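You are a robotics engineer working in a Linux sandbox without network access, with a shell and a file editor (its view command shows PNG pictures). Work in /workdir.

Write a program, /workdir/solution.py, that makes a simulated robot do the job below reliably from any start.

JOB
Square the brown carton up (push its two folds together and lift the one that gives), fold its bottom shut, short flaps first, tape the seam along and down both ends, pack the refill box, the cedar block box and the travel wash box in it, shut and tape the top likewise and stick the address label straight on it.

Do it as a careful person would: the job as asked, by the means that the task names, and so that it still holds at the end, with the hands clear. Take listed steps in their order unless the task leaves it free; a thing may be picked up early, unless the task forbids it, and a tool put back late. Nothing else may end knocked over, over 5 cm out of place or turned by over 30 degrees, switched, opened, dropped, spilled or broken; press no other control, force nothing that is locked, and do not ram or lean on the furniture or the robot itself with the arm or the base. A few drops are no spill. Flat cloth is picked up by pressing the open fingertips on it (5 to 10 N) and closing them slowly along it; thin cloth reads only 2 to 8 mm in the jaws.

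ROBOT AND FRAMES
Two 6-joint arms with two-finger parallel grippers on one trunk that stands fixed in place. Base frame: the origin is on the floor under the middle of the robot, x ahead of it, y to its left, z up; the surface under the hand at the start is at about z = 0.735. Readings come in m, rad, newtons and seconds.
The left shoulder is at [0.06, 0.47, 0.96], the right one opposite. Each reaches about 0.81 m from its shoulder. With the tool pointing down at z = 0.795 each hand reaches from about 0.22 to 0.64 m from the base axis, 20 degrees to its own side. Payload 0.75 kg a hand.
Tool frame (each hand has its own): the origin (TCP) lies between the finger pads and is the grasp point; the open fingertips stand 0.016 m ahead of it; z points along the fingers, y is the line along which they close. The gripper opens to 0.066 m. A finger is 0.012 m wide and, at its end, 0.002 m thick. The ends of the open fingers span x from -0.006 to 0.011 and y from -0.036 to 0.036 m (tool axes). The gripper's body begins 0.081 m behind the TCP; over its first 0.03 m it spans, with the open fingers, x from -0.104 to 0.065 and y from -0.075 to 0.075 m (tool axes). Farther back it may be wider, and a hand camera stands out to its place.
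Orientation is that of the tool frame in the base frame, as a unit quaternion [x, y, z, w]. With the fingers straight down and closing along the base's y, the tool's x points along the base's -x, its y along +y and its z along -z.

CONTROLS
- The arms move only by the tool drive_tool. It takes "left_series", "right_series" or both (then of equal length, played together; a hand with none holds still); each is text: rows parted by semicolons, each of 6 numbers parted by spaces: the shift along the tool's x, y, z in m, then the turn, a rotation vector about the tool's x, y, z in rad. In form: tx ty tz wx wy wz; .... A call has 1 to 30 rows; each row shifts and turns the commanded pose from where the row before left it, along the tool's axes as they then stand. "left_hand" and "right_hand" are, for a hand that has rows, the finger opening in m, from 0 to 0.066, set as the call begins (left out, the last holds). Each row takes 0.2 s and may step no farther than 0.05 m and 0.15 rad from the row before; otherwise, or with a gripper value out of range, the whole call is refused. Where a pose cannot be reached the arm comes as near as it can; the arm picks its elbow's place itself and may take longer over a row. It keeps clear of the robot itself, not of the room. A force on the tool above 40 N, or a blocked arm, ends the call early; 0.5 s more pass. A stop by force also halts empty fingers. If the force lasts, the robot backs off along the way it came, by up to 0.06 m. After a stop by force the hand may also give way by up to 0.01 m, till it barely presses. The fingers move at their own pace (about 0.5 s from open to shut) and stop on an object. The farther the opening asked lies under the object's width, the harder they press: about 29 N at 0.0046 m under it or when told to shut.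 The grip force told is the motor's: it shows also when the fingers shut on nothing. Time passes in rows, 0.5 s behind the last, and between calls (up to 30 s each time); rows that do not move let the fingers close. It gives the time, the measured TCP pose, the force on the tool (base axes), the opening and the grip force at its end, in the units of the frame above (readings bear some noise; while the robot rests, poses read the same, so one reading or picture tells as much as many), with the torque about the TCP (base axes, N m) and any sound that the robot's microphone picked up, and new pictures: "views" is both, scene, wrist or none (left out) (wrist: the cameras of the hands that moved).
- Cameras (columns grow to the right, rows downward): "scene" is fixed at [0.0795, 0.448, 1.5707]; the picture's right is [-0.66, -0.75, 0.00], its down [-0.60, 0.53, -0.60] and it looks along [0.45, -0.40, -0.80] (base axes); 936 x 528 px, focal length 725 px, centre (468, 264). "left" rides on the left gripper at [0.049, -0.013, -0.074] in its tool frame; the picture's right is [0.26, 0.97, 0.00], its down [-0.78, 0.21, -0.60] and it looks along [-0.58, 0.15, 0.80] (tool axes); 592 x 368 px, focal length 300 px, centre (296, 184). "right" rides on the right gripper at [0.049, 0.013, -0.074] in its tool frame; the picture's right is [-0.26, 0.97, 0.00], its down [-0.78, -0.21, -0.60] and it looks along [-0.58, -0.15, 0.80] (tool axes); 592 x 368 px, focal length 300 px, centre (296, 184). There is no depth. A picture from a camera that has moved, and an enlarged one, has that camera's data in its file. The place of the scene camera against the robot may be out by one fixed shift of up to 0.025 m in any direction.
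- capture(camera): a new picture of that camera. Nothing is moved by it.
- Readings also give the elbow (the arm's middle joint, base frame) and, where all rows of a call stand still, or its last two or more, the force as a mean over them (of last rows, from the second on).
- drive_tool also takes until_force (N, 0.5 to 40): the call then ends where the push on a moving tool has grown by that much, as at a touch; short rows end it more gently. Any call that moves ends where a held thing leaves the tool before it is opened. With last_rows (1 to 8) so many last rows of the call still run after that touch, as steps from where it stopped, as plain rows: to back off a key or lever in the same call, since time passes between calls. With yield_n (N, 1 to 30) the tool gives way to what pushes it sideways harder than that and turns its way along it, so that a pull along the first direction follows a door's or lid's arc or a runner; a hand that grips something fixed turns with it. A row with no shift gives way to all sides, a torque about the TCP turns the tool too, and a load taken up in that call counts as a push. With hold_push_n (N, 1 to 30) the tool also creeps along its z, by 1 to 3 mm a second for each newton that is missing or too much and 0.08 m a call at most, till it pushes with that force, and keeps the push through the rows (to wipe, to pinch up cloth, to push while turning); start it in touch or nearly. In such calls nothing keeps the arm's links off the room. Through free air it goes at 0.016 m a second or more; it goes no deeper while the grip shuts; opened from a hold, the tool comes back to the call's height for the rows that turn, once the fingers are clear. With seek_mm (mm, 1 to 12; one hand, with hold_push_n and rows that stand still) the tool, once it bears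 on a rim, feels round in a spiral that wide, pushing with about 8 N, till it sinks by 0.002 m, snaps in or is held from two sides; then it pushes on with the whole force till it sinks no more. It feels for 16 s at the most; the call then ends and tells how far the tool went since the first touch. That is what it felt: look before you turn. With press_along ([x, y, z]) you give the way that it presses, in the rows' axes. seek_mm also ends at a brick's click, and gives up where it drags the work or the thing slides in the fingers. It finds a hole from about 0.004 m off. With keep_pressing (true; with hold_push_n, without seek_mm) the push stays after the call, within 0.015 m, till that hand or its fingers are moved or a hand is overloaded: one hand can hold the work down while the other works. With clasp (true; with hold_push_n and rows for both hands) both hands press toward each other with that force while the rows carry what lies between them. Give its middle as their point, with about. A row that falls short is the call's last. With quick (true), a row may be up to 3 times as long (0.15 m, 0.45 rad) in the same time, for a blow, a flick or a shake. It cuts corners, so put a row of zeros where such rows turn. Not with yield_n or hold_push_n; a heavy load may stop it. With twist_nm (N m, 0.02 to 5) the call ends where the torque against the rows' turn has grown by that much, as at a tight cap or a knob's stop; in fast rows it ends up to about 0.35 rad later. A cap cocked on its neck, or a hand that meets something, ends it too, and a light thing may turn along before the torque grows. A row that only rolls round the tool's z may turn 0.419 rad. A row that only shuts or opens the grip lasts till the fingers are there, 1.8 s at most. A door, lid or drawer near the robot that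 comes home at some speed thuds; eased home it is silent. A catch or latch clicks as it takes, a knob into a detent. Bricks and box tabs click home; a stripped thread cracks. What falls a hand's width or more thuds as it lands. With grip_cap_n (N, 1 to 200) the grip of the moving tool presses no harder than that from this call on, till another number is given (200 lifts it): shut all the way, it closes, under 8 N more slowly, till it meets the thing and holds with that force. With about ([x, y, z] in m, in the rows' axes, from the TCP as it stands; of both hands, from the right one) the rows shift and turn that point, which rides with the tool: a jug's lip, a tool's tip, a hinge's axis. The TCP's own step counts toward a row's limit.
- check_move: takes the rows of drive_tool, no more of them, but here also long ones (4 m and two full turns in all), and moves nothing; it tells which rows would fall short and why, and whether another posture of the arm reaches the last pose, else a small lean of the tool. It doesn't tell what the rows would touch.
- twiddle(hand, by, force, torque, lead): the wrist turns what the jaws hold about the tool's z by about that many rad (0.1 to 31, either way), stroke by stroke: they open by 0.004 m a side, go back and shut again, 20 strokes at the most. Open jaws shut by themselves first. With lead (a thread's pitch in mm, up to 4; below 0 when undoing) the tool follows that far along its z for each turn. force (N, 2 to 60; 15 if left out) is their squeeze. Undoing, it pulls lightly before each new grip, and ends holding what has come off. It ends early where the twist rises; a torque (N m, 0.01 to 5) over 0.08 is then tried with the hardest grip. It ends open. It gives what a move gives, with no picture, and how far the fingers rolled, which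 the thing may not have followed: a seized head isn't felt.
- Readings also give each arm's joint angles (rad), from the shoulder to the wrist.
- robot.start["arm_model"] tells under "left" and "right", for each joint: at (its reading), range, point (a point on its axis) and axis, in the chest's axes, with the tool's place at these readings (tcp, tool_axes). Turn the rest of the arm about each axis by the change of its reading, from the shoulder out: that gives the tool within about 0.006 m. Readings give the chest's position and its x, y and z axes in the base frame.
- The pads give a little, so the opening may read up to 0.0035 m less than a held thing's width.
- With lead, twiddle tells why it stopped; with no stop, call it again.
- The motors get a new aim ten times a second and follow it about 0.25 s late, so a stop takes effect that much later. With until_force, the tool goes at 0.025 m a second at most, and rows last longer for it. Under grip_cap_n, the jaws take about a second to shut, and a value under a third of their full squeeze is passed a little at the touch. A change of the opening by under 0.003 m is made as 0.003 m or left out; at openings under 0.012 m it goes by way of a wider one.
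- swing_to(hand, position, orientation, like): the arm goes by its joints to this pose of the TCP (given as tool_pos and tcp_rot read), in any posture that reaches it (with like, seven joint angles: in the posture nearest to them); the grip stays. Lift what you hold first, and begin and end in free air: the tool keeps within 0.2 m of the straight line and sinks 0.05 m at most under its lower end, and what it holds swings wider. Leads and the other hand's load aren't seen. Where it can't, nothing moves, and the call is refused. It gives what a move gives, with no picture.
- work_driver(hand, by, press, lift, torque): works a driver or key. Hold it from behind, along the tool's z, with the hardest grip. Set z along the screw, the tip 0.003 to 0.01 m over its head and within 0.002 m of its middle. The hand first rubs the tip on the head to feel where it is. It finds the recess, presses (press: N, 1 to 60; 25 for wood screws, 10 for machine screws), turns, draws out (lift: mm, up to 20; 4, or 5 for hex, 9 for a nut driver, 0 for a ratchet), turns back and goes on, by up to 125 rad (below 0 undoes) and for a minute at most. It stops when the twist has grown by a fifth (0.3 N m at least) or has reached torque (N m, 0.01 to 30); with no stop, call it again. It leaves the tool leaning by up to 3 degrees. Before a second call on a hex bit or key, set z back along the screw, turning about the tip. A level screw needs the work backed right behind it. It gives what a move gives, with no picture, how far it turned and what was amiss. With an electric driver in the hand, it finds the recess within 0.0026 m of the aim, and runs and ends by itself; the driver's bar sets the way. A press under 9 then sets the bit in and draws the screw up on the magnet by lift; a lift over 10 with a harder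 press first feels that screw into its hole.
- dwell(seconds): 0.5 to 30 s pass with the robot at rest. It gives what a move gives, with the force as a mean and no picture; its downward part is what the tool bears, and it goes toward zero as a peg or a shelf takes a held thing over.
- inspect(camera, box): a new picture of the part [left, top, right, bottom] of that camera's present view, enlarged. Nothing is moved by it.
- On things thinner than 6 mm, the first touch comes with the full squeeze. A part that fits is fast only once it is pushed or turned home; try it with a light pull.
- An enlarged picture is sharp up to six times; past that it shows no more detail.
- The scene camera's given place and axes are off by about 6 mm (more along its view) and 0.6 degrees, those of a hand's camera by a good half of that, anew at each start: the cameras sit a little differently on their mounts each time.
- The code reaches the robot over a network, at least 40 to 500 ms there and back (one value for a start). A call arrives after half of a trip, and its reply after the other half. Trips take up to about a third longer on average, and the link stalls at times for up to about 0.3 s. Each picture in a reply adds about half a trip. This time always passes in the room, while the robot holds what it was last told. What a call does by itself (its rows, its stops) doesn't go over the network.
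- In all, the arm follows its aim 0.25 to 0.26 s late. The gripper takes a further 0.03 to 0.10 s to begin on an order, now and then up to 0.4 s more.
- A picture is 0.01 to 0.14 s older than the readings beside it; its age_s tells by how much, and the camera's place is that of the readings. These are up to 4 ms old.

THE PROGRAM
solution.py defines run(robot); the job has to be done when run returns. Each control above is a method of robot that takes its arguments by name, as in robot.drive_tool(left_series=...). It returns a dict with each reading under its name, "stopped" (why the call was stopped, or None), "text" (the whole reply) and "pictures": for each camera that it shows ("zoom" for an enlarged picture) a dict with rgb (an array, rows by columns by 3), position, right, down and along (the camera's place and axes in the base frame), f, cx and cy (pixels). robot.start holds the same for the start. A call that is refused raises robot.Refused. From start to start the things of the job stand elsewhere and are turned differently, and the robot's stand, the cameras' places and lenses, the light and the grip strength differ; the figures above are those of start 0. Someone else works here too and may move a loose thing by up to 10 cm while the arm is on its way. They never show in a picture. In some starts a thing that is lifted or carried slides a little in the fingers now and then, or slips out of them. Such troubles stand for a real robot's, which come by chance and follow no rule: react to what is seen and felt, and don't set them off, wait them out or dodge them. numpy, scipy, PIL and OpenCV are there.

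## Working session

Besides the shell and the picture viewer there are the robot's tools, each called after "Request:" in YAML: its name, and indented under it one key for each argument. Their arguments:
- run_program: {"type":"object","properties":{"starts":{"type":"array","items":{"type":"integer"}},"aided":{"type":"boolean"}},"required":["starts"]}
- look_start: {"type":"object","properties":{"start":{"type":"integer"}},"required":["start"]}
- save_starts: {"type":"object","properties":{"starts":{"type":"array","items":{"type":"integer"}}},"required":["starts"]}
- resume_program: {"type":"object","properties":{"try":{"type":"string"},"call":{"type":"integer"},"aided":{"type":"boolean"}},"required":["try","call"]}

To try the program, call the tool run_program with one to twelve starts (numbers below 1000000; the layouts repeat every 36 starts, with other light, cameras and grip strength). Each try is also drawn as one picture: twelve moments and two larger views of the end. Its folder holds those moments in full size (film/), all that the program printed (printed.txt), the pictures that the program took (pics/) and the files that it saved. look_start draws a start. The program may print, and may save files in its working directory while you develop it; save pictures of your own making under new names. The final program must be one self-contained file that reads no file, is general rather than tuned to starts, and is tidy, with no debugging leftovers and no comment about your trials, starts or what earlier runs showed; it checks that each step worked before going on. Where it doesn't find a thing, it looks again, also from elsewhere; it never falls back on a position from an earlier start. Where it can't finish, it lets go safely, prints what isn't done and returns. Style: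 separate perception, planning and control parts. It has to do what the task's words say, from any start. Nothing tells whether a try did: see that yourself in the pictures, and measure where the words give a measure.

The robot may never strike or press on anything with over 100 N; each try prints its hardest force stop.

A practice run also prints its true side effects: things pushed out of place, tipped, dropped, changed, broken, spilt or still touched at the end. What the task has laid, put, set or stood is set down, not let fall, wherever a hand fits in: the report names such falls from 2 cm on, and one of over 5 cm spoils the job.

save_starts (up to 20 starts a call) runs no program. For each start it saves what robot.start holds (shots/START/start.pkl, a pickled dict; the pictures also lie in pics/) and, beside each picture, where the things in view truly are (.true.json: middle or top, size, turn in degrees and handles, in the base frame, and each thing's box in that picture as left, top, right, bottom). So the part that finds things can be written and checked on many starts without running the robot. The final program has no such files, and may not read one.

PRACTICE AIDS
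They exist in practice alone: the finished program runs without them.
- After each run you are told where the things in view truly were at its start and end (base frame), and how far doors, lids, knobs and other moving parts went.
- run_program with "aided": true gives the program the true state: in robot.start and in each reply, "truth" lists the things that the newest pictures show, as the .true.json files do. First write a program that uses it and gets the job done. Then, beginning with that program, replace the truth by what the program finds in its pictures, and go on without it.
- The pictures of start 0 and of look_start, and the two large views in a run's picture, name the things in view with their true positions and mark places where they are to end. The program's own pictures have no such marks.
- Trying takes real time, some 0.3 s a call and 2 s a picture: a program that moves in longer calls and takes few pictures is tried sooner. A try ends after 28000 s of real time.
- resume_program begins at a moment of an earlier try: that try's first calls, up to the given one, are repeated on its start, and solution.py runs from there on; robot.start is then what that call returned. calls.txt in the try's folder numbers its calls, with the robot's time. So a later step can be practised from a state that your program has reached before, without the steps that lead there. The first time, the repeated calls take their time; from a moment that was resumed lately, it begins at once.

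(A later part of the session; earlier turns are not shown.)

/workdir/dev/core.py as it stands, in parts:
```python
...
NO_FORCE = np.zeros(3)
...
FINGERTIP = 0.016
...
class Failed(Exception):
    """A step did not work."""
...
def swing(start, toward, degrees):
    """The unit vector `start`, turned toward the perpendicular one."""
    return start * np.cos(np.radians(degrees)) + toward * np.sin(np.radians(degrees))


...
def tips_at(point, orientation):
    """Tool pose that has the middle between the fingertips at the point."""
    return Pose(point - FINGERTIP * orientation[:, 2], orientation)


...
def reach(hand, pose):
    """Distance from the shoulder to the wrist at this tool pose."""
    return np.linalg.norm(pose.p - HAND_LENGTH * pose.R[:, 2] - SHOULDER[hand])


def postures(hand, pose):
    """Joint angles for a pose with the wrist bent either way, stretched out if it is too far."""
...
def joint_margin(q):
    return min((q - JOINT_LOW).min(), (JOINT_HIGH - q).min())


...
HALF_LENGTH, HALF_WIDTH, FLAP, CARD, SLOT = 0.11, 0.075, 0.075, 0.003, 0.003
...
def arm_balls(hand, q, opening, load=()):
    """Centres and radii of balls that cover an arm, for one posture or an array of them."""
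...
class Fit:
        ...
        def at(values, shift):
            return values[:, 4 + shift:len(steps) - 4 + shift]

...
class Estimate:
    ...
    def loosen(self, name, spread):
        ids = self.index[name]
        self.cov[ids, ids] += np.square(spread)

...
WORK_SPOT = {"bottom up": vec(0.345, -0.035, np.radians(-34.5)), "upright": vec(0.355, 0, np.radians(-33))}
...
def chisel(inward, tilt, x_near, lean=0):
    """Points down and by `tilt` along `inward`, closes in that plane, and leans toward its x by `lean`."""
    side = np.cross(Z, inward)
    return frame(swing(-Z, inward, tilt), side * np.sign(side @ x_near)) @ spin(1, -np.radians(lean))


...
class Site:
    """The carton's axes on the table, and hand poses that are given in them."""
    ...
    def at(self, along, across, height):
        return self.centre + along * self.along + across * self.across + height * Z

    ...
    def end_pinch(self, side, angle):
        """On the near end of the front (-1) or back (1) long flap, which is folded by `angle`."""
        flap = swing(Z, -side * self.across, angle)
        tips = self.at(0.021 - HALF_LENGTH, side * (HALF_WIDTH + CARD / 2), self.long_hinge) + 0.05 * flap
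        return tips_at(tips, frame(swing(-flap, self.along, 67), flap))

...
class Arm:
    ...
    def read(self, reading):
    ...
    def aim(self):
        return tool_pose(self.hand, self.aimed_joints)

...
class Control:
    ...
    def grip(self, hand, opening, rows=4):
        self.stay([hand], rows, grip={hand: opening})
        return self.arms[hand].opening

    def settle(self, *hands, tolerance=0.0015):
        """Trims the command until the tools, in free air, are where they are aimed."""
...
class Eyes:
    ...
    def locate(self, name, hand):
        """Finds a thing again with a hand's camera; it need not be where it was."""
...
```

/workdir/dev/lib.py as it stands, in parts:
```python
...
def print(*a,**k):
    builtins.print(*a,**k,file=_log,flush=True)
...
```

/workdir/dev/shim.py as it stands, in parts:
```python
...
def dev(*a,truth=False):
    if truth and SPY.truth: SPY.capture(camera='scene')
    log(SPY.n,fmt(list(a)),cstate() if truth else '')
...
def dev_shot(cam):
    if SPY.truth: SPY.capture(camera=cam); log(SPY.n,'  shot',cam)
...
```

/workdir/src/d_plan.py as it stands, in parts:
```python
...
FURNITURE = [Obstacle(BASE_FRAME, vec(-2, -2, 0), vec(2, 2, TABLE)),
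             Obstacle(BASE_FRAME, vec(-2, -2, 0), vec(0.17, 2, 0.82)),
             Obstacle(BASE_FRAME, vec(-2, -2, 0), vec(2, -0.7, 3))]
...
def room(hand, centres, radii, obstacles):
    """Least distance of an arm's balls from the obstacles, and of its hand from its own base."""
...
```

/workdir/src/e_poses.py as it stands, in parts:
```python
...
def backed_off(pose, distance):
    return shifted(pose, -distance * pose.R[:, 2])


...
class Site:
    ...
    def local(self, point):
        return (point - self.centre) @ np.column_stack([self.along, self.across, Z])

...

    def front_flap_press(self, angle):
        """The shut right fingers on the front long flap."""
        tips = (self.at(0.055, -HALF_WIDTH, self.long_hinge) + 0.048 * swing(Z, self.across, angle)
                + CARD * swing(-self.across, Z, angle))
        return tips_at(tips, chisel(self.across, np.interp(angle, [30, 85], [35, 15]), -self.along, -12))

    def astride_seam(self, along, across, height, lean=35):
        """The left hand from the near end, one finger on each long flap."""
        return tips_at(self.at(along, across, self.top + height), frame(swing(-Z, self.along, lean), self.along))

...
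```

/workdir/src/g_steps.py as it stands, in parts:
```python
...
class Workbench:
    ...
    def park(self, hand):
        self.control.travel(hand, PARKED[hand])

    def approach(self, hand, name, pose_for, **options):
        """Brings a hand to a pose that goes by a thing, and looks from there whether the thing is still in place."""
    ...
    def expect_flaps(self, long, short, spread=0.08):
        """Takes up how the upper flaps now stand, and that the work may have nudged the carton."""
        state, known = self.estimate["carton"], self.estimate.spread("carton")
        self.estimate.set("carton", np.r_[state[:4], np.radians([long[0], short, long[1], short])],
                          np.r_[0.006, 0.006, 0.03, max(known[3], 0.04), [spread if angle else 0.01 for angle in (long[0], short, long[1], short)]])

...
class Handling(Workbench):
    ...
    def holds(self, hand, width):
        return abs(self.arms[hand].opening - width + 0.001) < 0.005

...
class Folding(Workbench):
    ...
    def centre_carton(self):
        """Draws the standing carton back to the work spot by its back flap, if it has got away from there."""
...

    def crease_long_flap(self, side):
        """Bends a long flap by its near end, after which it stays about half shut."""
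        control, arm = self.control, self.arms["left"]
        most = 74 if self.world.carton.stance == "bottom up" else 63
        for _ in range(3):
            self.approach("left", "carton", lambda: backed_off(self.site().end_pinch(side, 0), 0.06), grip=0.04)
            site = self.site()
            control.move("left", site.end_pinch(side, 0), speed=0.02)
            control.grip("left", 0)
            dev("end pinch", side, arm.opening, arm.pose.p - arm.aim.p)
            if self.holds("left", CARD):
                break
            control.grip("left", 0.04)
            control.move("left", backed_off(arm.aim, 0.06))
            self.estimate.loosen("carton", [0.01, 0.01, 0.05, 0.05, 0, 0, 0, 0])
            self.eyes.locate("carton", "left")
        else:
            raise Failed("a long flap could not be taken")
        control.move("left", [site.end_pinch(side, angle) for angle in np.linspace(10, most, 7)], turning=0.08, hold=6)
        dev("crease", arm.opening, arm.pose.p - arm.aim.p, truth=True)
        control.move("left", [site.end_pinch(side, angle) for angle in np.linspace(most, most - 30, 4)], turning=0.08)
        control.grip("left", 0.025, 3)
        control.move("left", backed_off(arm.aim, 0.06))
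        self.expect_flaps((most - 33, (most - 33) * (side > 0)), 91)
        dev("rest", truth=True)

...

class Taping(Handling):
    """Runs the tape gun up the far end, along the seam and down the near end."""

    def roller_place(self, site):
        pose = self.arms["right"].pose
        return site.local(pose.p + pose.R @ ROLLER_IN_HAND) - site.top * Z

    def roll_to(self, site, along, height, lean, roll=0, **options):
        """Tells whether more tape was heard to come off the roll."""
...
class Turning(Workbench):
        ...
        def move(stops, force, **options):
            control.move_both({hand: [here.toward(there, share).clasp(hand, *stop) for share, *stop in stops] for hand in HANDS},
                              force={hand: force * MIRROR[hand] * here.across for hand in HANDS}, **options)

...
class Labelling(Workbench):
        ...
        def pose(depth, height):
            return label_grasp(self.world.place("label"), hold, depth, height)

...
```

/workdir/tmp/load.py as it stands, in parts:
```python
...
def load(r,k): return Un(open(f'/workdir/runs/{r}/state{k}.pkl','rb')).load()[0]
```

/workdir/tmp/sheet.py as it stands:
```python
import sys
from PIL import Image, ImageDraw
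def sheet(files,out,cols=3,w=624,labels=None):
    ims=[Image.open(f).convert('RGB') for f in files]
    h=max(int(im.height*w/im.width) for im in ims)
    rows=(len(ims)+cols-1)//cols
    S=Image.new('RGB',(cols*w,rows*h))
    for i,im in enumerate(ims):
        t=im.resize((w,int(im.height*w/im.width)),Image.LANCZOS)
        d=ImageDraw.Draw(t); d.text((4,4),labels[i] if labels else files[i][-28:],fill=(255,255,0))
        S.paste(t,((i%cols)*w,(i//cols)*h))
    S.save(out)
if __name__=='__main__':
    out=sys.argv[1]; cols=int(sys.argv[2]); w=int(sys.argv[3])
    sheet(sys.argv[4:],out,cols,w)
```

View /workdir/tmp/s1.png

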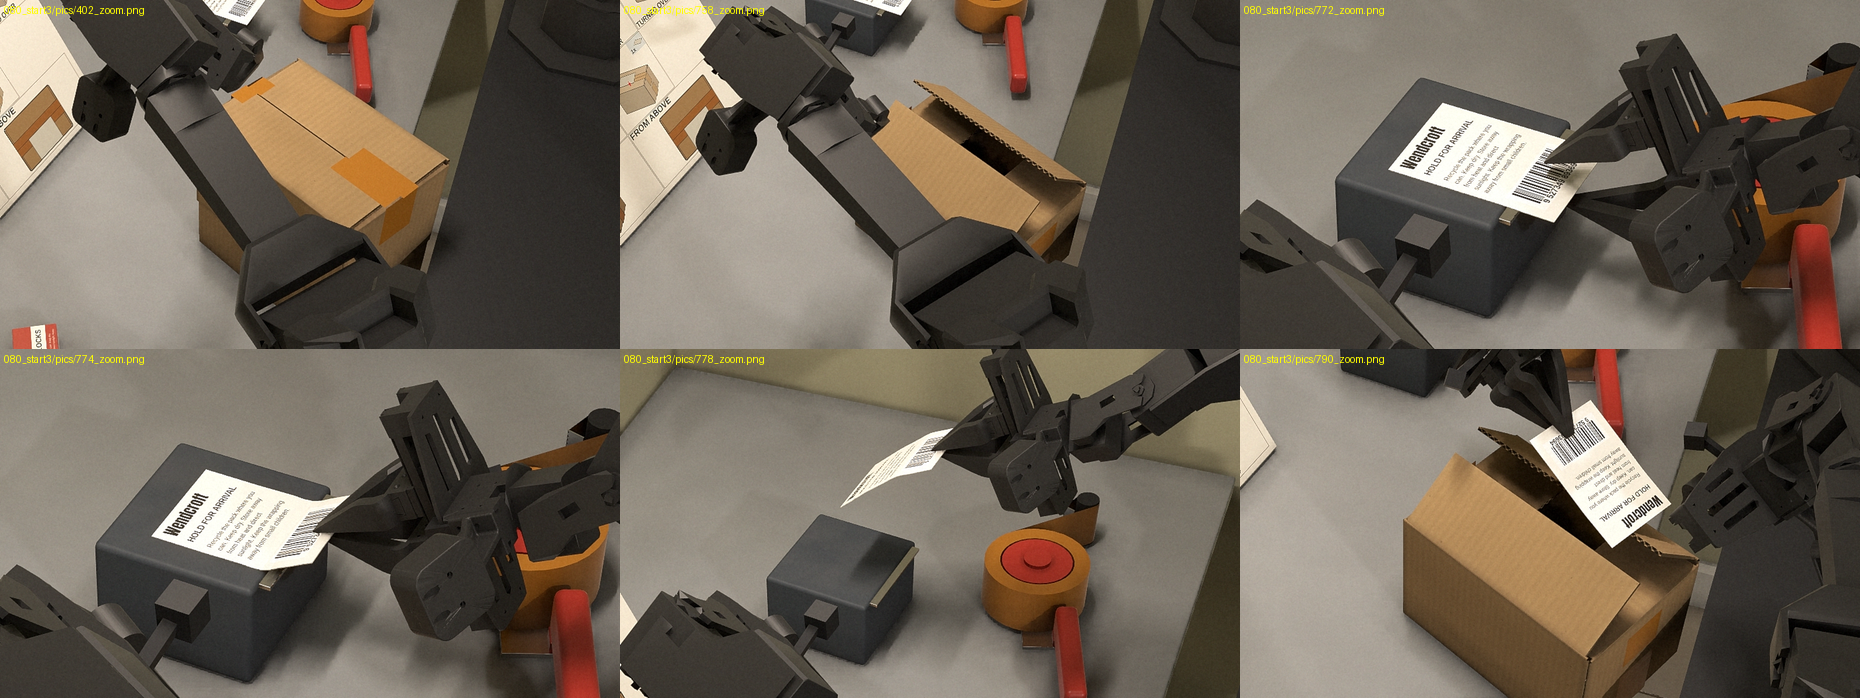

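```bash
cd /workdir && grep -ln "hold_push" dev/*.py tmp/*.py runs/*/solution.py 2>/dev/null | head -20; grep -l "hold_push" runs/*/calls.txt | head; cat runs/073_start26/log.txt | cut -c1-220 | head -90
```

```text
#453  l p[0.328 0.011 0.888] e[16 11 -1] er[-2.1 -0.7  6. ] F[ 2  0 14] T[ 0.22 -0.18  0.11] w0.0658 g0 
#460  r p[ 0.341 -0.348  1.053] e[-1 -1 -4] er[ 0.7  0.  -0.2] F[ 0  1 -7] T[ 0.42  0.2  -0.04] w0.0217 g25 
  #460  gun c[0.379, -0.396, 1.052] y-67.0 t13 | tool: c[ 0.047 -0.018  0.034] h[-0.016  0.003 -0.034]
  gun in tool [ 0.0474 -0.017   0.0338] theta 46.85344474020216
465 0.150 -0.045 32 est [148   3 -42] P [-1. -0.  1.] F [-7.  9.  5.] true gam 29.5 roll 1.4 roller [ 0.1499  0.002  -0.0525] seen True
466 0.120 -0.045 32 est [112   2 -45] P [ 1.  4. -1.] F [ 8. -9.  4.] 
467 0.115 -0.045 32 est [109   2 -44] P [ 2.  3. -1.] F [ 9. -8.  5.] 
468 0.110 -0.045 32 est [108   1 -44] P [ 3.  4. -2.] F [10. -8.  5.] 
   !! 469 heard: rip
469 0.105 -0.045 32 est [108   1 -44] P [ 4.  3. -1.] F [10. -7.  5.] 
471 0.099 -0.045 32 est [105  -1 -44] P [ 5.  3. -1.] F [11. -9.  5.] true gam 22.9 roll 1.3 roller [ 0.1258 -0.0014 -0.069 ] seen True
472 0.099 -0.025 32 est [103  -1 -27] P [5. 0. 0.] F [5. 1. 8.] 
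   !! 473 heard: rip
473 0.099 -0.005 32 est [104   0  -8] P [ 5.  0. -0.] F [ 5. -0.  9.] 
474 0.099 0.005 32 est [103   0   2] P [ 5. -0.  0.] F [ 7. -0.  8.] 
   !! 475 heard: rip
475 0.099 0.010 32 est [104   0   7] P [ 5.  0. -0.] F [5. 0. 9.] 
476 0.099 0.015 32 est [104  -1  11] P [ 5. -0.  1.] F [ 5. -0.  7.] 
477 0.099 0.020 32 est [104  -1  16] P [ 5. -0.  1.] F [ 6. -2.  9.] 
   !! 478 heard: rip
478 0.099 0.025 32 est [100  -1  27] P [ 4.  1. -1.] F [5. 0. 5.] 
479 0.099 0.030 32 est [73  1 34] P [-1.  0.  2.] F [-2.  2.  6.] 
481 0.078 0.030 25 est [76  0 32] P [ 0.  1. -2.] F [ 5. -8.  2.] true gam 18.2 roll -0.1 roller [ 0.0941 -0.0041  0.013 ] seen True
482 0.078 0.025 25 est [77  1 29] P [ 0.  1. -2.] F [ 5. -8.  3.] 
483 0.078 0.020 25 est [76  2 25] P [ 0.  1. -2.] F [ 4. -5.  2.] 
484 0.078 0.015 25 est [76  2 24] P [-0.  4. -4.] F [ 2. -3. -0.] 
485 0.078 0.010 25 est [77  4 19] P [ 0.  2. -3.] F [ 1. -1.  0.] 
486 0.078 0.005 25 est [76  5 18] P [-0.  3. -5.] F [ 1. -1. -2.] 
   !! 487 heard: rip
487 0.078 -0.000 25 est [74  6 13] P [-0.  1. -5.] F [ 1. -2. -2.] 
489 0.078 -0.012 25 est [71  9  7] P [-0. -1. -6.] F [ 2. -3. -5.] true gam 29.9 roll -4.7 roller [ 0.0587 -0.0184  0.0106] seen True
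   !! 490 heard: rip
490 0.065 -0.012 18 est [50  8  6] P [ 0.  1. -6.] F [ 3. -8. -1.] 
   !! 491 heard: rip
492 0.045 -0.012 10 est [32  9  6] P [ 0. -1. -5.] F [ 3. -6. -3.] true gam 15.5 roll -4.2 roller [ 0.0133 -0.0168  0.0102] seen True
  #500  C[0.301, -0.086, 0.802] y148.0 t90 bbf=90.0 btf=90.3 bw=92.6 ftf=89.6 lbf=89.7 ltf=90.9 lw=87.4 rtf=91.3 rw=87.4
   !! 501 heard: rip
501 0.020 -0.012 0 est [ 9 10  7] P [ 1.  2. -8.] F [ 1. -4. -4.] 
   !! 502 heard: rip
502 -0.005 -0.009 -10 est [-13  12  11] P [  1.  -0. -11.] F [ 3.  4. -2.] 
   !! 503 heard: rip
503 -0.030 -0.007 -20 est [-37  13  14] P [  0.  -1. -16.] F [ 2.  4. -3.] 
504 -0.055 -0.005 -30 est [-59   8  11] P [ -1.   0. -14.] F [3. 5. 1.] 
   !! 505 heard: rip
506 -0.075 -0.005 -33 est [-79   6  11] P [ -1.   2. -14.] F [5. 5. 0.] true gam -37.4 roll -3.4 roller [-0.0823 -0.0185  0.0103] seen True
   !! 507 heard: rip
507 -0.083 -0.005 -33 est [-88   7  10] P [ -1.   2. -14.] F [5. 6. 1.] 
508 -0.091 -0.005 -33 est [-95   7  11] P [ -0.   3. -14.] F [4. 7. 2.] 
509 -0.099 -0.005 -33 est [-104    6   10] P [ -1.   2. -14.] F [6. 6. 1.] 
510 -0.107 -0.005 -33 est [-120    3    5] P [ -2.   1. -10.] F [2. 3. 4.] 
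511 -0.115 -0.005 -33 est [-129    1   -2] P [-2.  0. -9.] F [5. 7. 6.] 
513 -0.118 -0.008 -48 est [-120    1   -4] P [-2. -1. -4.] F [8. 8. 6.] true gam -45.4 roll 1.0 roller [-0.1395 -0.0052 -0.0192] seen True
  #519  C[0.301, -0.086, 0.802] y148.0 t90 bbf=90.0 btf=90.3 bw=92.6 ftf=89.6 lbf=89.7 ltf=90.8 lw=87.4 rtf=91.3 rw=87.4
520 -0.088 -0.008 -52 est [-101    0   -9] P [-4. -2. -3.] F [-12.  -8.   3.] 
   !! 521 heard: rip
521 -0.081 -0.008 -52 est [-101    0   -9] P [-5. -1. -4.] F [-12.  -9.   4.] 
523 -0.077 -0.008 -52 est [-100    0  -10] P [-6. -1. -4.] F [-12.  -8.   4.] true gam -44.4 roll 1.0 roller [-0.1294 -0.0114 -0.0353] seen True
   !! 524 heard: rip
524 -0.077 -0.023 -55 est [-99   0 -21] P [-5. -1. -4.] F [2. 6. 3.] 
526 -0.077 -0.038 -55 est [-98   0 -34] P [-5. -0. -5.] F [-5. -1.  2.] true gam -47.0 roll -4.2 roller [-0.1294 -0.0315 -0.062 ] seen True
527 -0.077 -0.053 -55 est [-97   1 -49] P [-5.  1. -5.] F [-4. -0.  1.] 
529 -0.077 -0.068 -55 est [-97   3 -61] P [-5. -0. -6.] F [-5. -0.  1.] true gam -47.6 roll -7.8 roller [-0.1302 -0.0436 -0.0887] seen True
530 -0.120 -0.058 -48 est [-120    1  -54] P [-2. -1. -5.] F [3. 2. 7.] 
531 -0.140 -0.058 -40 est [-137    4  -56] P [-1. -2. -7.] F [-7. -8.  4.] 
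532 -0.160 -0.058 -32 est [-148    7  -55] P [ 0. -3. -9.] F [ -5. -10.   4.] 
533 -0.180 -0.058 -25 est [-151   11  -54] P [  2.  -4. -11.] F [ -2. -13.   4.] 
   !! 534 heard: snap
  #535  C[0.301, -0.086, 0.802] y148.0 t90 bbf=90.0 btf=90.4 bw=92.6 ftf=89.6 lbf=89.7 ltf=90.8 lw=87.4 rtf=91.3 rw=87.4
  #544  C[0.312, -0.069, 0.802] y154.0 t90 bbf=90.0 btf=90.4 bw=92.6 ftf=89.5 lbf=89.7 ltf=90.8 lw=87.4 rtf=91.3 rw=87.4
{'name': 'red tape gun', 'centre': [0.371, -0.346, 0.764], 'size': [0.307, 0.125, 0.058], 'yaw': -71.0, 'tilt': 0, 'foot_top_z': [0.735, 0.793], 'handles': [[0.324, -0.263, 0.764]], 'at': 544}
```

```bash
cd /workdir && sed -n '/^def tape/,/^def [a-su-z]/p' dev/steps.py | cut -c1-240; grep -n "def push" -A14 dev/lib.py | cut -c1-200; ls runs/080_start3 | head -50; tail -5 runs/080_start3/calls.txt | cut -c1-300
```

```text
def tape(b,C,ex,zt):
    u=-ex; ey=np.cross(Z,ex); B=A([u,ey,Z])
    G=lambda s,z,g: gpose(b,C+s*ex+(zt+z)*Z,u,g)
    def est(): r=rollerpos(b)-C; return A([r@ex,r@ey,r[2]-zt])
    def mv(s,z,g,see=False,v=0.008,**k):
        r=b.mv('right',G(s,z,g),v=v,w=0.06,**k); n=r['text'].count('rip,')+('rip' in ''.join(l for l in r['text'].split('\n') if 'heard' in l))
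        if see: b.zoom(C+(zt+0.05)*Z,0.3)
        print(b.n,f'{s:.3f} {z:.3f} {g:.0f} est',np.round(est()*1000).astype(int),'P',np.round(B@push(b,'right')),'F',np.round(-B@b.force('right')),gtrue(b,C,ex,zt) if see else ''); return n
    jm(b,"right",[G(0.13,0.08,10),G(0.15,0.03,20)]); b.settle("right"); mv(0.15,-0.045,32,True,v=0.02)
    s=0.12; mv(s,-0.045,32,F=4*u)
    while s>0.085:
        s-=0.005
        if mv(s,-0.045,32): break
    s-=0.006; mv(s,-0.045,32,True); s0=est()[0]
    for z in np.r_[-0.025,-0.005,0.005:0.05:0.005]:
        mv(s,z,32)
        if est()[0]<s0-0.01: break
    s=est()[0]+0.005; mv(s,z,25,True,F=0*u); z0=z
    while z>z0-0.06:
        z-=0.005
        if mv(s,z,25): break
    z=z0-0.042; mv(s,z,25,True)
    mv(0.065,z,18,F=2*u); mv(0.045,z,10,True)
    b.by('left',0.03*Z-0.03*ex,F=0*Z,v=0.015)
    jm(b,'left',[side_hold(C,ex,zt+0.04,-0.05,0.09),side_hold(C,ex,zt+0.02)]); b.settle('left')
    b.mv('left',side_hold(C,ex,zt+0.004),v=0.01); b.mv('left',side_hold(C,ex,zt+0.004),F=-15*Z,hold=2); snap(b)
    for s,dz,g in ((0.02,0,0),(-0.005,0.003,-10),(-0.03,0.005,-20),(-0.055,0.007,-30),(-0.075,0.007,-33)): mv(s,z+dz,g,g==-33)
    z+=0.007; top=est()[2]
    while s>-0.15:
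        s-=0.008; mv(s,z,-33)
        if est()[2]<top-0.008: break
    mv(s-0.003,z-0.003,-48,True,F=0*u); z-=0.003
    b.mv('left',[side_hold(C,ex,zt+0.02),side_hold(C,ex,zt+0.015,0.02,0.0)],F=0*Z); b.settle('left')
    b.mv('left',side_hold(C,ex,zt+0.004,0.02,0.0),v=0.01); b.mv('left',b.aim['left'],F=-22*Z,hold=2); snap(b)
    s+=0.02; s1=s+0.05
    while s<s1:
        s+=0.007
        if mv(s,z,-52): break
    mv(s+0.004,z,-52,True)
    for dz in (0.015,0.03,0.045,0.06): mv(s+0.004,z-dz,-55,dz in (0.03,0.06))
    for s,g in ((-0.12,-48),(-0.14,-40),(-0.16,-32),(-0.18,-25)): mv(s,z-0.05,g,v=0.012)
    b.mv('right',[G(-0.18,0.05,-10),G(-0.02,0.13,0)],v=0.02); snap(b)
def cpose(b,tag=''):
260:def push(b,h):
261-    """force that the hand's working point puts on its surroundings, from the joints' deflection"""
262-    q=b.qa[h]; J=jac(h,q); R=fk(h,q)[1]; r=R@b.pay[h][2]
263-    Jp=J[:3]+np.cross(J[3:].T,r).T; M=Jp.T/KQ[:,None]/FRIC[:,None]
264-    return b.load[h]+np.linalg.lstsq(M,(q-b.qm(h))/FRIC,rcond=None)[0]
calls.txt
film
film.png
fits
log.txt
motion.pkl
pics
printed.txt
solution.py
state0.pkl
state0.txt
state1.pkl
state1.txt
state10.pkl
state10.txt
state11.pkl
state11.txt
state12.pkl
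state12.txt
state13.pkl
state13.txt
state2.pkl
state2.txt
state3.pkl
state3.txt
state4.pkl
state4.txt
state5.pkl
state5.txt
state6.pkl
state6.txt
state7.pkl
state7.txt
state8.pkl
state8.txt
state9.pkl
state9.txt
784 1159.1 s drive_tool
785 1159.3 s capture
786 1160.1 s capture
787 1165.4 s drive_tool
788 1166.3 s drive_tool
```

```bash
cd /workdir && cat tmp/load.py; cat build.py; cat > tmp/t1.py <<'E'
exec(open('tmp/load.py').read())
for st in WORK_SPOT:
    site=Site(WORK_SPOT[st],st)
    for side in (-1,1):
        print(st,side,[(a,round(1000*room('left',*arm_balls('left',postures('left',site.end_pinch(side,a))[0],0),FURNITURE)),round(joint_margin(postures('left',site.end_pinch(side,a))[0]),2)) for a in (0,40,55,63,70,74,78)])
    for side in (-1,1):
        for tilt in (0,10,20):
            p=tips_at(site.at(0.03,side*0.022,site.top+0.03),chisel(site.across,tilt,-site.along,-10))
            print(st,side,tilt,round(reach('right',p),3),postures('right',p)[0].round(2))
E
python3 tmp/t1.py
```

```text
"""exec this, then load(run,k) -> job"""
import sys,pickle; sys.path.insert(0,'/workdir'); import build; exec(build.source())
np.set_printoptions(precision=3,suppress=True,linewidth=200)
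SPY=None
class Un(pickle.Unpickler):
    def persistent_load(s,k): return globals()[k]
def load(r,k): return Un(open(f'/workdir/runs/{r}/state{k}.pkl','rb')).load()[0]
"""build.py final | build.py dev [to=STEP] [resume=RUN:STEP] [test=FILE] [pics=1]"""
import glob,sys,re,os,pickle
def source(upto='z',dev=False):
    s=''.join(open(f).read() for f in sorted(glob.glob('/workdir/src/[a-z]_*.py')) if f.split('/')[-1][0]<=upto).rstrip()+'\n'
    return s if dev else re.sub(r'(?m)^ *dev(_\w+)?\(.*\n','',s)
if __name__=='__main__':
    s=source(); open('/workdir/dev/core.py','w').write(s)
    if sys.argv[1]=='dev':
        o=dict(a.split('=') for a in sys.argv[2:])
        s=source(dev=True)+f'\n\nOPT={o!r}\n'+open('/workdir/dev/shim.py').read()
        if 'test' in o: s+='\n'+open(o['test']).read()
        if 'resume' in o:
            r,k=o['resume'].split(':'); print('resume',r,'call',open(f'/workdir/runs/{r}/state{k}.txt').read())
    open('/workdir/solution.py','w').write(s)
    compile(s,'solution.py','exec'); print('built',len(s.split('\n')),'lines')
bottom up -1 [(0, 115, np.float64(0.92)), (40, 109, np.float64(0.91)), (55, 104, np.float64(0.58)), (63, 92, np.float64(0.45)), (70, 79, np.float64(0.36)), (74, 71, np.float64(0.32)), (78, 64, np.float64(0.29))]
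bottom up 1 [(0, 115, np.float64(0.86)), (40, 109, np.float64(1.0)), (55, 102, np.float64(0.89)), (63, 87, np.float64(0.84)), (70, 73, np.float64(0.79)), (74, 65, np.float64(0.76)), (78, 58, np.float64(0.73))]
bottom up -1 0 0.55 [0.86 0.52 1.06 0.17 1.58 1.46]
bottom up -1 10 0.515 [0.85 0.38 1.3  0.2  1.31 1.4 ]
bottom up -1 20 0.479 [0.84 0.26 1.51 0.25 1.06 1.32]
bottom up 1 0 0.59 [0.87 0.75 0.66 0.18 1.75 1.5 ]
bottom up 1 10 0.555 [0.86 0.55 1.02 0.19 1.42 1.43]
bottom up 1 20 0.519 [0.85 0.41 1.28 0.24 1.13 1.35]
upright -1 [(0, 43, np.float64(0.84)), (40, 37, np.float64(0.65)), (55, 32, np.float64(0.42)), (63, 29, np.float64(0.33)), (70, 25, np.float64(0.27)), (74, 20, np.float64(0.25)), (78, 17, np.float64(0.23))]
upright 1 [(0, 45, np.float64(0.69)), (40, 37, np.float64(0.87)), (55, 30, np.float64(0.76)), (63, 15, np.float64(0.7)), (70, 1, np.float64(0.64)), (74, -6, np.float64(0.61)), (78, -12, np.float64(0.58))]
upright -1 0 0.558 [0.88 0.7  1.   0.17 1.47 1.44]
upright -1 10 0.522 [0.88 0.55 1.26 0.21 1.18 1.37]
upright -1 20 0.485 [0.87 0.44 1.48 0.28 0.91 1.28]
upright 1 0 0.6 [0.89 0.98 0.47 0.18 1.71 1.49]
upright 1 10 0.564 [0.89 0.73 0.95 0.2  1.31 1.41]
upright 1 20 0.527 [0.88 0.59 1.23 0.25 1.01 1.32]
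```

```bash
cd /workdir && grep -n "=== 9" -A 75 runs/080_start3/log.txt | cut -c1-200 | head -80; for s in 26 0; do cat runs/080_start$s/state4.txt; echo; done; cat runs/080_start3/state{4,9}.txt
```

```text
210:=== 9 fold the top's short flaps done: call 563 t 819 cpu 2
211-566   see l car 0.82(6 3 1) [92  0 91 -1 91]
212-571 end pinch -1 2.4 [-1.4 0.2 -2.5] 
213-573 crease 2.4 [-3.3 -2.0 -0.4] C[0.314, -0.074, 0.802] y144 t90 bbf=90 btf=-1 fbf=90 ftf=61 lbf=90 ltf=93 lw=88 rbf=90 rtf=91
214-577 rest C[0.315, -0.074, 0.802] y144 t90 bbf=90 btf=-1 fbf=90 ftf=31 lbf=90 ltf=93 lw=88 rbf=90 rtf=91
215-580   see l car 0.75(5 1 1) [93 31 91  0 91]
216-584 end pinch 1 2.4 [0.6 0.1 -2.9] 
217-586 crease 2.7 [3.6 0.0 0.2] C[0.317, -0.076, 0.802] y144 t90 bbf=90 btf=61 fbf=90 ftf=31 lbf=90 ltf=93 lw=88 rbf=90 rtf=91
218-590 rest C[0.315, -0.074, 0.802] y144 t90 bbf=90 btf=31 fbf=90 ftf=31 lbf=90 ltf=93 lw=88 rbf=90 rtf=91
219-593   see l car 0.97(7 3 0) [91 31 91 31 91]
220-598   see r car 0.93(8 4 0) [92 31 91 31 91]
221-604 capture [-26.2 20.5 42.4] [55.6 -39.5 26.8] C[0.321, -0.071, 0.802] y146 t90 bbf=90 btf=32 fbf=90 ftf=50 lbf=90 ltf=93 lw=88 rbf=90 rtf=91
222-606 capture [-25.6 28.2 12.6] [58.7 -31.9 9.3] C[0.322, -0.079, 0.802] y150 t90 bbf=90 btf=39 fbf=90 ftf=77 lbf=90 ltf=93 lw=88 rbf=90 rtf=91
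223-608 capture [-23.7 26.6 6.1] [58.4 -30.6 2.0] C[0.322, -0.079, 0.802] y150 t90 bbf=90 btf=56 fbf=90 ftf=86 lbf=90 ltf=93 lw=88 rbf=90 rtf=91
224-611 held [-23.6 26.3 5.8] C[0.322, -0.079, 0.802] y150 t90 bbf=90 btf=57 fbf=90 ftf=86 lbf=90 ltf=93 lw=88 rbf=90 rtf=91
225-614   see r none ['carton']
226-615   see s car 0.69(5 6 -1) [92 89 91 89 91]
227-618   see r car 0.65(5 3 -0) [92 89 91 89 91]
228-=== 10 fold the top's long flaps done: call 618 t 895 cpu 3
229-621   see r gun 0.79(9 2 1)
230-627 gun 21.6 [-0.8 1.0 1.6] 
231-633   roll 150.0 -45.0 32 [151.7 0.8 -44.3] 0  
232-634   roll 120.0 -45.0 32 [126.8 -1.5 -46.9] 1  
233-635   roll 115.0 -45.0 32 [124.1 -1.9 -47.0] 1  
234-636   roll 110.0 -45.0 32 [121.9 -1.9 -47.9] 1  
235-637   roll 105.0 -45.0 32 [117.4 -2.5 -48.6] 1  
236-638   roll 100.0 -45.0 32 [113.3 -2.4 -48.4] 1  
237-639   roll 95.0 -45.0 32 [112.9 -2.7 -48.2] 1  
238-640   roll 90.0 -45.0 32 [113.1 -3.1 -48.4] 1  
239-641   roll 85.0 -45.0 32 [112.7 -3.8 -48.3] 1  
240-   !! 642 heard: snap, rip
241-642   roll 80.0 -45.0 32 [104.1 -2.9 -49.4] 2  
242-643   roll 74.0 -45.0 32 [103.7 -3.7 -49.7] 2  
243-   !! 644 heard: snap, rip
244-644   roll 74.0 -25.0 32 [103.9 -3.1 -33.2] 3  
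245-645   roll 74.0 -5.0 32 [103.0 -3.8 -12.5] 4  
246-646   roll 74.0 5.0 32 [103.0 -3.4 -1.6] 4  
247-647   roll 74.0 10.0 32 [102.6 -3.2 4.1] 5  
248-648   roll 74.0 15.0 32 [102.7 -3.4 7.5] 5  
249-649   roll 74.0 20.0 32 [102.6 -3.3 11.6] 5  
250-650   roll 74.0 25.0 32 [101.8 -3.7 13.7] 5  
251-651   roll 74.0 30.0 32 [91.4 -1.7 28.0] 5  
252-652   roll 96.4 30.0 25 [100.6 0.2 28.1] 5  
253-653   roll 96.4 -12.0 25 [110.6 9.0 12.5] 5  
254-654   roll 65.0 -12.0 18 [104.7 7.7 14.5] 5  
255-655   roll 45.0 -12.0 10 [91.5 8.5 17.0] 5  
256-665   roll 20.0 -12.0 0 [9.3 11.0 8.2] 5  
257-   !! 666 heard: snap
258-666   roll -5.0 -9.0 -10 [-14.0 8.6 8.0] 5  
259-667   roll -30.0 -7.0 -20 [-37.8 8.5 7.2] 5  
260-668   roll -55.0 -5.0 -30 [-59.0 5.7 5.9] 5  
261-669   roll -75.0 -5.0 -33 [-78.6 4.9 5.5] 5  
262-670   roll -83.0 -5.0 -33 [-85.2 4.7 5.3] 5  
263-671   roll -91.0 -5.0 -33 [-96.4 4.2 5.2] 5  
264-672   roll -99.0 -5.0 -33 [-103.1 3.4 4.9] 5  
265-673   roll -107.0 -5.0 -33 [-110.4 3.3 4.6] 5  
266-674   roll -115.0 -5.0 -33 [-118.4 2.9 4.5] 5  
267-675   roll -123.0 -5.0 -33 [-140.9 -1.4 -4.4] 5  
268-676   roll -126.0 -8.0 -48 [-137.1 -4.9 -14.8] 5  
269-684   roll -96.0 -8.0 -55 [-117.3 -3.8 -17.9] 5  
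270-685   roll -89.0 -8.0 -55 [-117.4 -3.6 -17.8] 5  
271-   !! 686 heard: rip, snap
272-686   roll -82.0 -8.0 -55 [-113.5 -3.8 -17.6] 6  
273-   !! 687 heard: rip, snap
274-687   roll -78.0 -8.0 -58 [-110.7 -2.1 -15.1] 7  
275-   !! 688 heard: rip, snap
276-688   roll -78.0 -23.0 -58 [-109.9 -2.9 -29.7] 8  
277-   !! 689 heard: rip, snap, rip, snap
278-689   roll -78.0 -38.0 -58 [-110.0 -3.5 -44.1] 10  
279-   !! 690 heard: rip, snap
280-690   roll -78.0 -53.0 -58 [-110.4 -2.0 -55.1] 11  
281-691   roll -78.0 -53.0 -50 [-117.7 -2.4 -55.6] 11  
282-692   roll -78.0 -53.0 -42 [-118.4 -0.9 -54.8] 11  
283-693   roll -78.0 -53.0 -35 [-116.1 0.5 -46.8] 11  
284-694   roll -130.0 -53.0 -32 [-130.8 -4.4 -55.6] 11  
285-695   roll -160.0 -53.0 -30 [-160.6 -6.0 -55.8] 11  
187
216
192563
```

```bash
cd /workdir && mkdir -p bak/src_b && cp src/* bak/src_b/ && python3 - <<'E'
import re
p='src/e_poses.py'; s=open(p).read()
a=s.index('    def front_flap_press'); b=s.index('    def astride_seam')
s=s[:a]+'''    def long_flap_press(self, side, angle, height=0.0):
        """The shut right fingers on the front (-1) or back (1) long flap."""
        inward = -side * self.across
        tips = (self.at(0.03, side * HALF_WIDTH, self.long_hinge + height) + 0.055 * swing(Z, inward, angle)
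                + CARD * swing(-inward, Z, angle))
        return tips_at(tips, chisel(self.across, 12, self.along, 5))

'''+s[b:]
open(p,'w').write(s)
p='src/g_steps.py'; s=open(p).read()
a=s.index('    def crease_long_flap'); b=s.index('class Taping')
s=s[:a]+'''    def pinch_long_flap(self, side):
        """Takes an upright long flap by its near end."""
        control, arm = self.control, self.arms["left"]
        for _ in range(3):
            self.approach("left", "carton", lambda: backed_off(self.site().end_pinch(side, 0), 0.06), grip=0.04)
            control.move("left", self.site().end_pinch(side, 0), speed=0.02)
            control.grip("left", 0)
            dev("end pinch", side, arm.opening, arm.pose.p - arm.aim.p)
            if self.holds("left", CARD):
                return
            control.grip("left", 0.04)
            control.move("left", backed_off(arm.aim, 0.06))
            self.estimate.loosen("carton", [0.01, 0.01, 0.05, 0.05, 0, 0, 0, 0])
            self.eyes.locate("carton", "left")
        raise Failed("a long flap could not be taken")

    def crease_long_flap(self, side):
        """The left hand bends a long flap and the right one presses it flat; it then stays half shut."""
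        control, left, right = self.control, self.arms["left"], self.arms["right"]
        self.approach("right", "carton", lambda: self.site().long_flap_press(side, 70, 0.1), grip=0)
        self.pinch_long_flap(side)
        site = self.site()
        most = max(angle for angle in range(50, 75, 2) if angle == 50 or room(
            "left", *arm_balls("left", postures("left", site.end_pinch(side, angle))[0], 0), FURNITURE) > 0.008)
        control.move("left", [site.end_pinch(side, angle) for angle in np.linspace(10, most, 7)], turning=0.08)
        control.move("right", site.long_flap_press(side, most, 0.02))
        control.settle("right")
        control.move("right", site.long_flap_press(side, most), speed=0.01, force=4 * swing(-side * site.across, -Z, most))
        dev("crease", most, left.opening, left.pose.p - left.aim.p, site.local(right.tips) - site.local(right.aim.p + FINGERTIP * right.aim.R[:, 2]), truth=True)
        control.grip("left", 0.014, 3)
        control.move("left", backed_off(left.aim, 0.06), speed=0.02)
        dev("let go", truth=True)
        control.move("right", site.long_flap_press(side, 90), speed=0.005, force=-11 * Z, hold=8)
        dev("flat", site.local(right.tips) - site.top * Z, truth=True)
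        control.move("right", [site.long_flap_press(side, angle, 0.003) for angle in (75, 55)], speed=0.008, force=NO_FORCE)
        control.move("right", site.long_flap_press(side, 70, 0.1))
        self.expect_flaps((54, 54 * (side > 0)), 91)
        dev("rest", truth=True)

    def fold_long_flaps(self):
        """Shuts the long flaps, and leaves the left hand pressing on them."""
        control, left = self.control, self.arms["left"]
        self.centre_carton()
        for side in (-1, 1):
            self.crease_long_flap(side)
        self.eyes.locate("carton", "right")
        self.park("right")
        self.approach("left", "carton", lambda: self.site().astride_seam(-0.01, 0, 0.08, 25), grip=0.055)
        site = self.site()
        control.move("left", site.astride_seam(-0.01, 0, 0.04, 25))
        control.settle("left")
        control.move("left", site.astride_seam(-0.01, 0, 0.001, 25), speed=0.006, force=-20 * Z, hold=2)
        dev("held", site.local(left.tips) - site.top * Z, truth=True)
        dev_shot("left")
        if site.local(left.tips)[2] > site.top + 0.012:
            raise Failed("the long flaps do not go down")
        self.expect_flaps((89, 89), 91, 0.02)
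        self.eyes.locate("carton", "right")


'''+s[b:]
open(p,'w').write(s)
E
python3 build.py dev resume=080_start3:4 to=5
```

```text
resume 080_start3 call 192
built 2360 lines
```

Request:
resume_program:
  try: "080_start3"
  call: 192
  aided: true

```text
start 3: the program ran to its end; ended at 404 s after 87 calls; force stops 0; side effects: parcel back bottom is still touched; parcel front bottom is still touched; picture: runs/081_start3/film.png
truly, at the start (base frame, m): brown carton middle [0.467, -0.033, 0.737], turned -88.0 degrees; refill box middle [0.303, 0.239, 0.755], turned 87.0 degrees; brown carton inside top [0.407, -0.036, 0.813], turned -88.0 degrees; cedar block box middle [0.451, 0.149, 0.75], turned -60.0 degrees; travel wash box middle [0.451, 0.295, 0.752], turned 74.0 degrees; address label middle [0.555, -0.4, 0.81], turned -96.0 degrees; brown carton back bottom flap middle [0.369, -0.187, 0.746], turned to 0.0 degrees (shut 90.0, open 0.0); brown carton front bottom flap middle [0.363, -0.037, 0.737], turned to 0.0 degrees (shut 90.0, open 0.0); brown carton left bottom flap middle [0.366, -0.002, 0.743], turned to 0.0 degrees (shut 90.0, open 0.0); brown carton back wall middle [0.473, -0.183, 0.746], turned to 178.0 degrees (shut 90.0, open 0.0); brown carton left wall middle [0.466, 0.002, 0.743], turned to 2.0 degrees (shut 90.0, open 0.0); brown carton back top flap middle [0.576, -0.179, 0.746], turned to 0.0 degrees (shut 90.0, open 0.0); brown carton front top flap middle [0.571, -0.03, 0.737], turned to 0.0 degrees (shut 90.0, open 0.0); brown carton left top flap middle [0.565, 0.005, 0.743], turned to 0.0 degrees (shut 90.0, open 0.0)
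truly, at the end (base frame, m): brown carton middle [0.291, -0.1, 0.876], turned -37.0 degrees; refill box middle [0.303, 0.239, 0.755], turned 87.0 degrees; brown carton inside top [0.337, -0.039, 0.936], turned -37.0 degrees; cedar block box middle [0.56, 0.213, 0.75], turned -61.0 degrees; travel wash box middle [0.451, 0.295, 0.752], turned 74.0 degrees; address label middle [0.555, -0.4, 0.81], turned -96.0 degrees; brown carton back bottom flap middle [0.365, -0.012, 0.942], turned to 90.4 degrees (shut 90.0, open 0.0); brown carton front bottom flap middle [0.314, -0.07, 0.942], turned to 90.4 degrees (shut 90.0, open 0.0); brown carton left bottom flap middle [0.28, 0.002, 0.936], turned to 93.0 degrees (shut 90.0, open 0.0); brown carton right bottom flap middle [0.4, -0.084, 0.935], turned to 94.1 degrees (shut 90.0, open 0.0); brown carton back wall middle [0.388, 0.019, 0.876], turned to 92.6 degrees (shut 90.0, open 0.0); brown carton left wall middle [0.25, 0.026, 0.876], turned to 87.4 degrees (shut 90.0, open 0.0); brown carton back top flap middle [0.388, 0.018, 0.773], turned to 1.3 degrees (shut 90.0, open 0.0); brown carton front top flap middle [0.292, -0.1, 0.773], turned to 1.0 degrees (shut 90.0, open 0.0); brown carton left top flap middle [0.25, 0.026, 0.777], turned to 0.0 degrees (shut 90.0, open 0.0); brown carton right top flap middle [0.429, -0.108, 0.777], turned to 0.0 degrees (shut 90.0, open 0.0)
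truly, parts that move: brown carton back bottom flap turns from 90 (shut) to 0 (open) degrees: 0 at the start, -9.1 to 90.4 on the way, 90.4 at the end; brown carton front bottom flap turns from 90 (shut) to 0 (open) degrees: 0 at the start, -1.9 to 90.4 on the way, 90.4 at the end; brown carton left bottom flap turns from 90 (shut) to 0 (open) degrees: 0 at the start, 0 to 160.8 on the way, 93 at the end; brown carton back wall turns from 90 (shut) to 0 (open) degrees: 178 at the start, 45 to 178 on the way, 92.6 at the end; brown carton left wall turns from 90 (shut) to 0 (open) degrees: 2 at the start, 2 to 135 on the way, 87.4 at the end; brown carton back top flap turns from 90 (shut) to 0 (open) degrees: 0 at the start, -1.4 to 2.5 on the way, 1.3 at the end; brown carton front top flap turns from 90 (shut) to 0 (open) degrees: 0 at the start, -0.4 to 2.2 on the way, 1 at the end; brown carton left top flap turns from 90 (shut) to 0 (open) degrees: 0 at the start, 0 to 0 on the way, 0 at the end
ALL DONE
```

```bash
cd /workdir && cat runs/081_start3/log.txt | cut -c1-200; ls runs/081_start3/fits runs/081_start3/pics | tr '\n' ' '
```

```text
195   see l car 0.91(8 6 0) [88  0 91 -1 92]
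201 centre [-5.0 -9.9 17.8] 2.4 [-0.6 0.9 0.7] 
206   see l car 0.84(6 5 -0) [87  0 91 -1 92]
209   see r car 0.78(8 1 0) [88 -1 92 -1 92]
214   see l car 0.91(7 1 0) [88 -1 92 -1 92]
218 end pinch -1 2.4 [-0.0 -0.8 -1.5] 
224 crease 74 2.4 [-4.9 -1.5 -0.4] [-1.7 2.6 1.8] C[0.294, -0.096, 0.876] y-35 t90 bbf=-1 fbf=75 lbf=93 lw=87 rbf=94
227 let go C[0.291, -0.092, 0.876] y-37 t90 bbf=-1 fbf=78 lbf=93 lw=88 rbf=94
229 flat [25.4 -19.3 0.8] C[0.29, -0.093, 0.876] y-37 t90 bbf=-1 fbf=90 ftf=1 lbf=93 lw=88 rbf=94
232 rest C[0.289, -0.095, 0.876] y-37 t90 bbf=-1 fbf=51 ftf=1 lbf=93 lw=87 rbf=94
235   see r car 0.92(10 1 1) [87 52 92  0 91]
241   see l car 0.76(7 3 0) [87 51 94  0 91]
246 end pinch 1 2.4 [0.8 1.6 -4.8] 
252 crease 74 2.4 [3.0 0.2 -1.7] [0.5 -3.5 0.2] C[0.291, -0.099, 0.876] y-37 t90 bbf=76 btf=1 fbf=50 lbf=93 lw=87 rbf=94
255 let go C[0.292, -0.1, 0.876] y-37 t90 bbf=78 btf=1 fbf=50 lbf=93 lw=87 rbf=94
257 flat [31.3 14.3 0.6] C[0.29, -0.102, 0.876] y-37 t90 bbf=90 btf=-1 fbf=50 lbf=93 lw=87 rbf=94
260 rest C[0.291, -0.101, 0.876] y-37 t90 bbf=50 btf=1 fbf=50 lbf=93 lw=87 rbf=94
263   see r car 0.96(7 3 0) [88 54 91 54 91]
267   see l car 0.84(8 4 0) [88 53 91 49 91]
275 held [-10.4 2.2 0.3] C[0.291, -0.1, 0.876] y-37 t90 bbf=90 btf=1 fbf=90 ftf=1 lbf=93 lw=87 rbf=94
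276   shot left
279   see r car 0.87(7 7 0) [88 89 91 89 91]
=== 5 fold the bottom's long flaps done: call 279 t 403 cpu 4
runs/081_start3/fits: 0195_left.jpg 0206_left.jpg 0209_right.jpg 0214_left.jpg 0235_right.jpg 0241_left.jpg 0263_right.jpg 0267_left.jpg 0279_right.jpg  runs/081_start3/pics: 226_left.json 226_left.png 230_left.json 230_left.png 242_left.json 242_left.png 245_right.json 245_right.png 251_left.json 251_left.png 261_scene.json 261_scene.png 264_scene.json 264_scene.png 266_scene.json 266_scene.png 269_scene.json 269_scene.png 272_right.json 272_right.png 278_left.json 278_left.png 290_scene.json 290_scene.png 293_scene.json 293_scene.png 295_scene.json 295_scene.png 298_scene.json 298_scene.png 301_right.json 301_right.png 305_left.json 305_left.png 314_scene.json 314_scene.png 315_left.json 315_left.png 318_right.json 318_right.png 
```

```bash
cd /workdir && grep -n "def gtrue" -A12 dev/steps.py | cut -c1-260; python3 tmp/sheet.py tmp/s1.png 3 592 runs/081_start3/pics/315_left.png runs/081_start3/fits/0279_right.jpg runs/081_start3/fits/0263_right.jpg  runs/081_start3/fits/0267_left.jpg runs/081_start3/fits/0209_right.jpg runs/081_start3/fits/0241_left.jpg
```

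```text
(no output)
```

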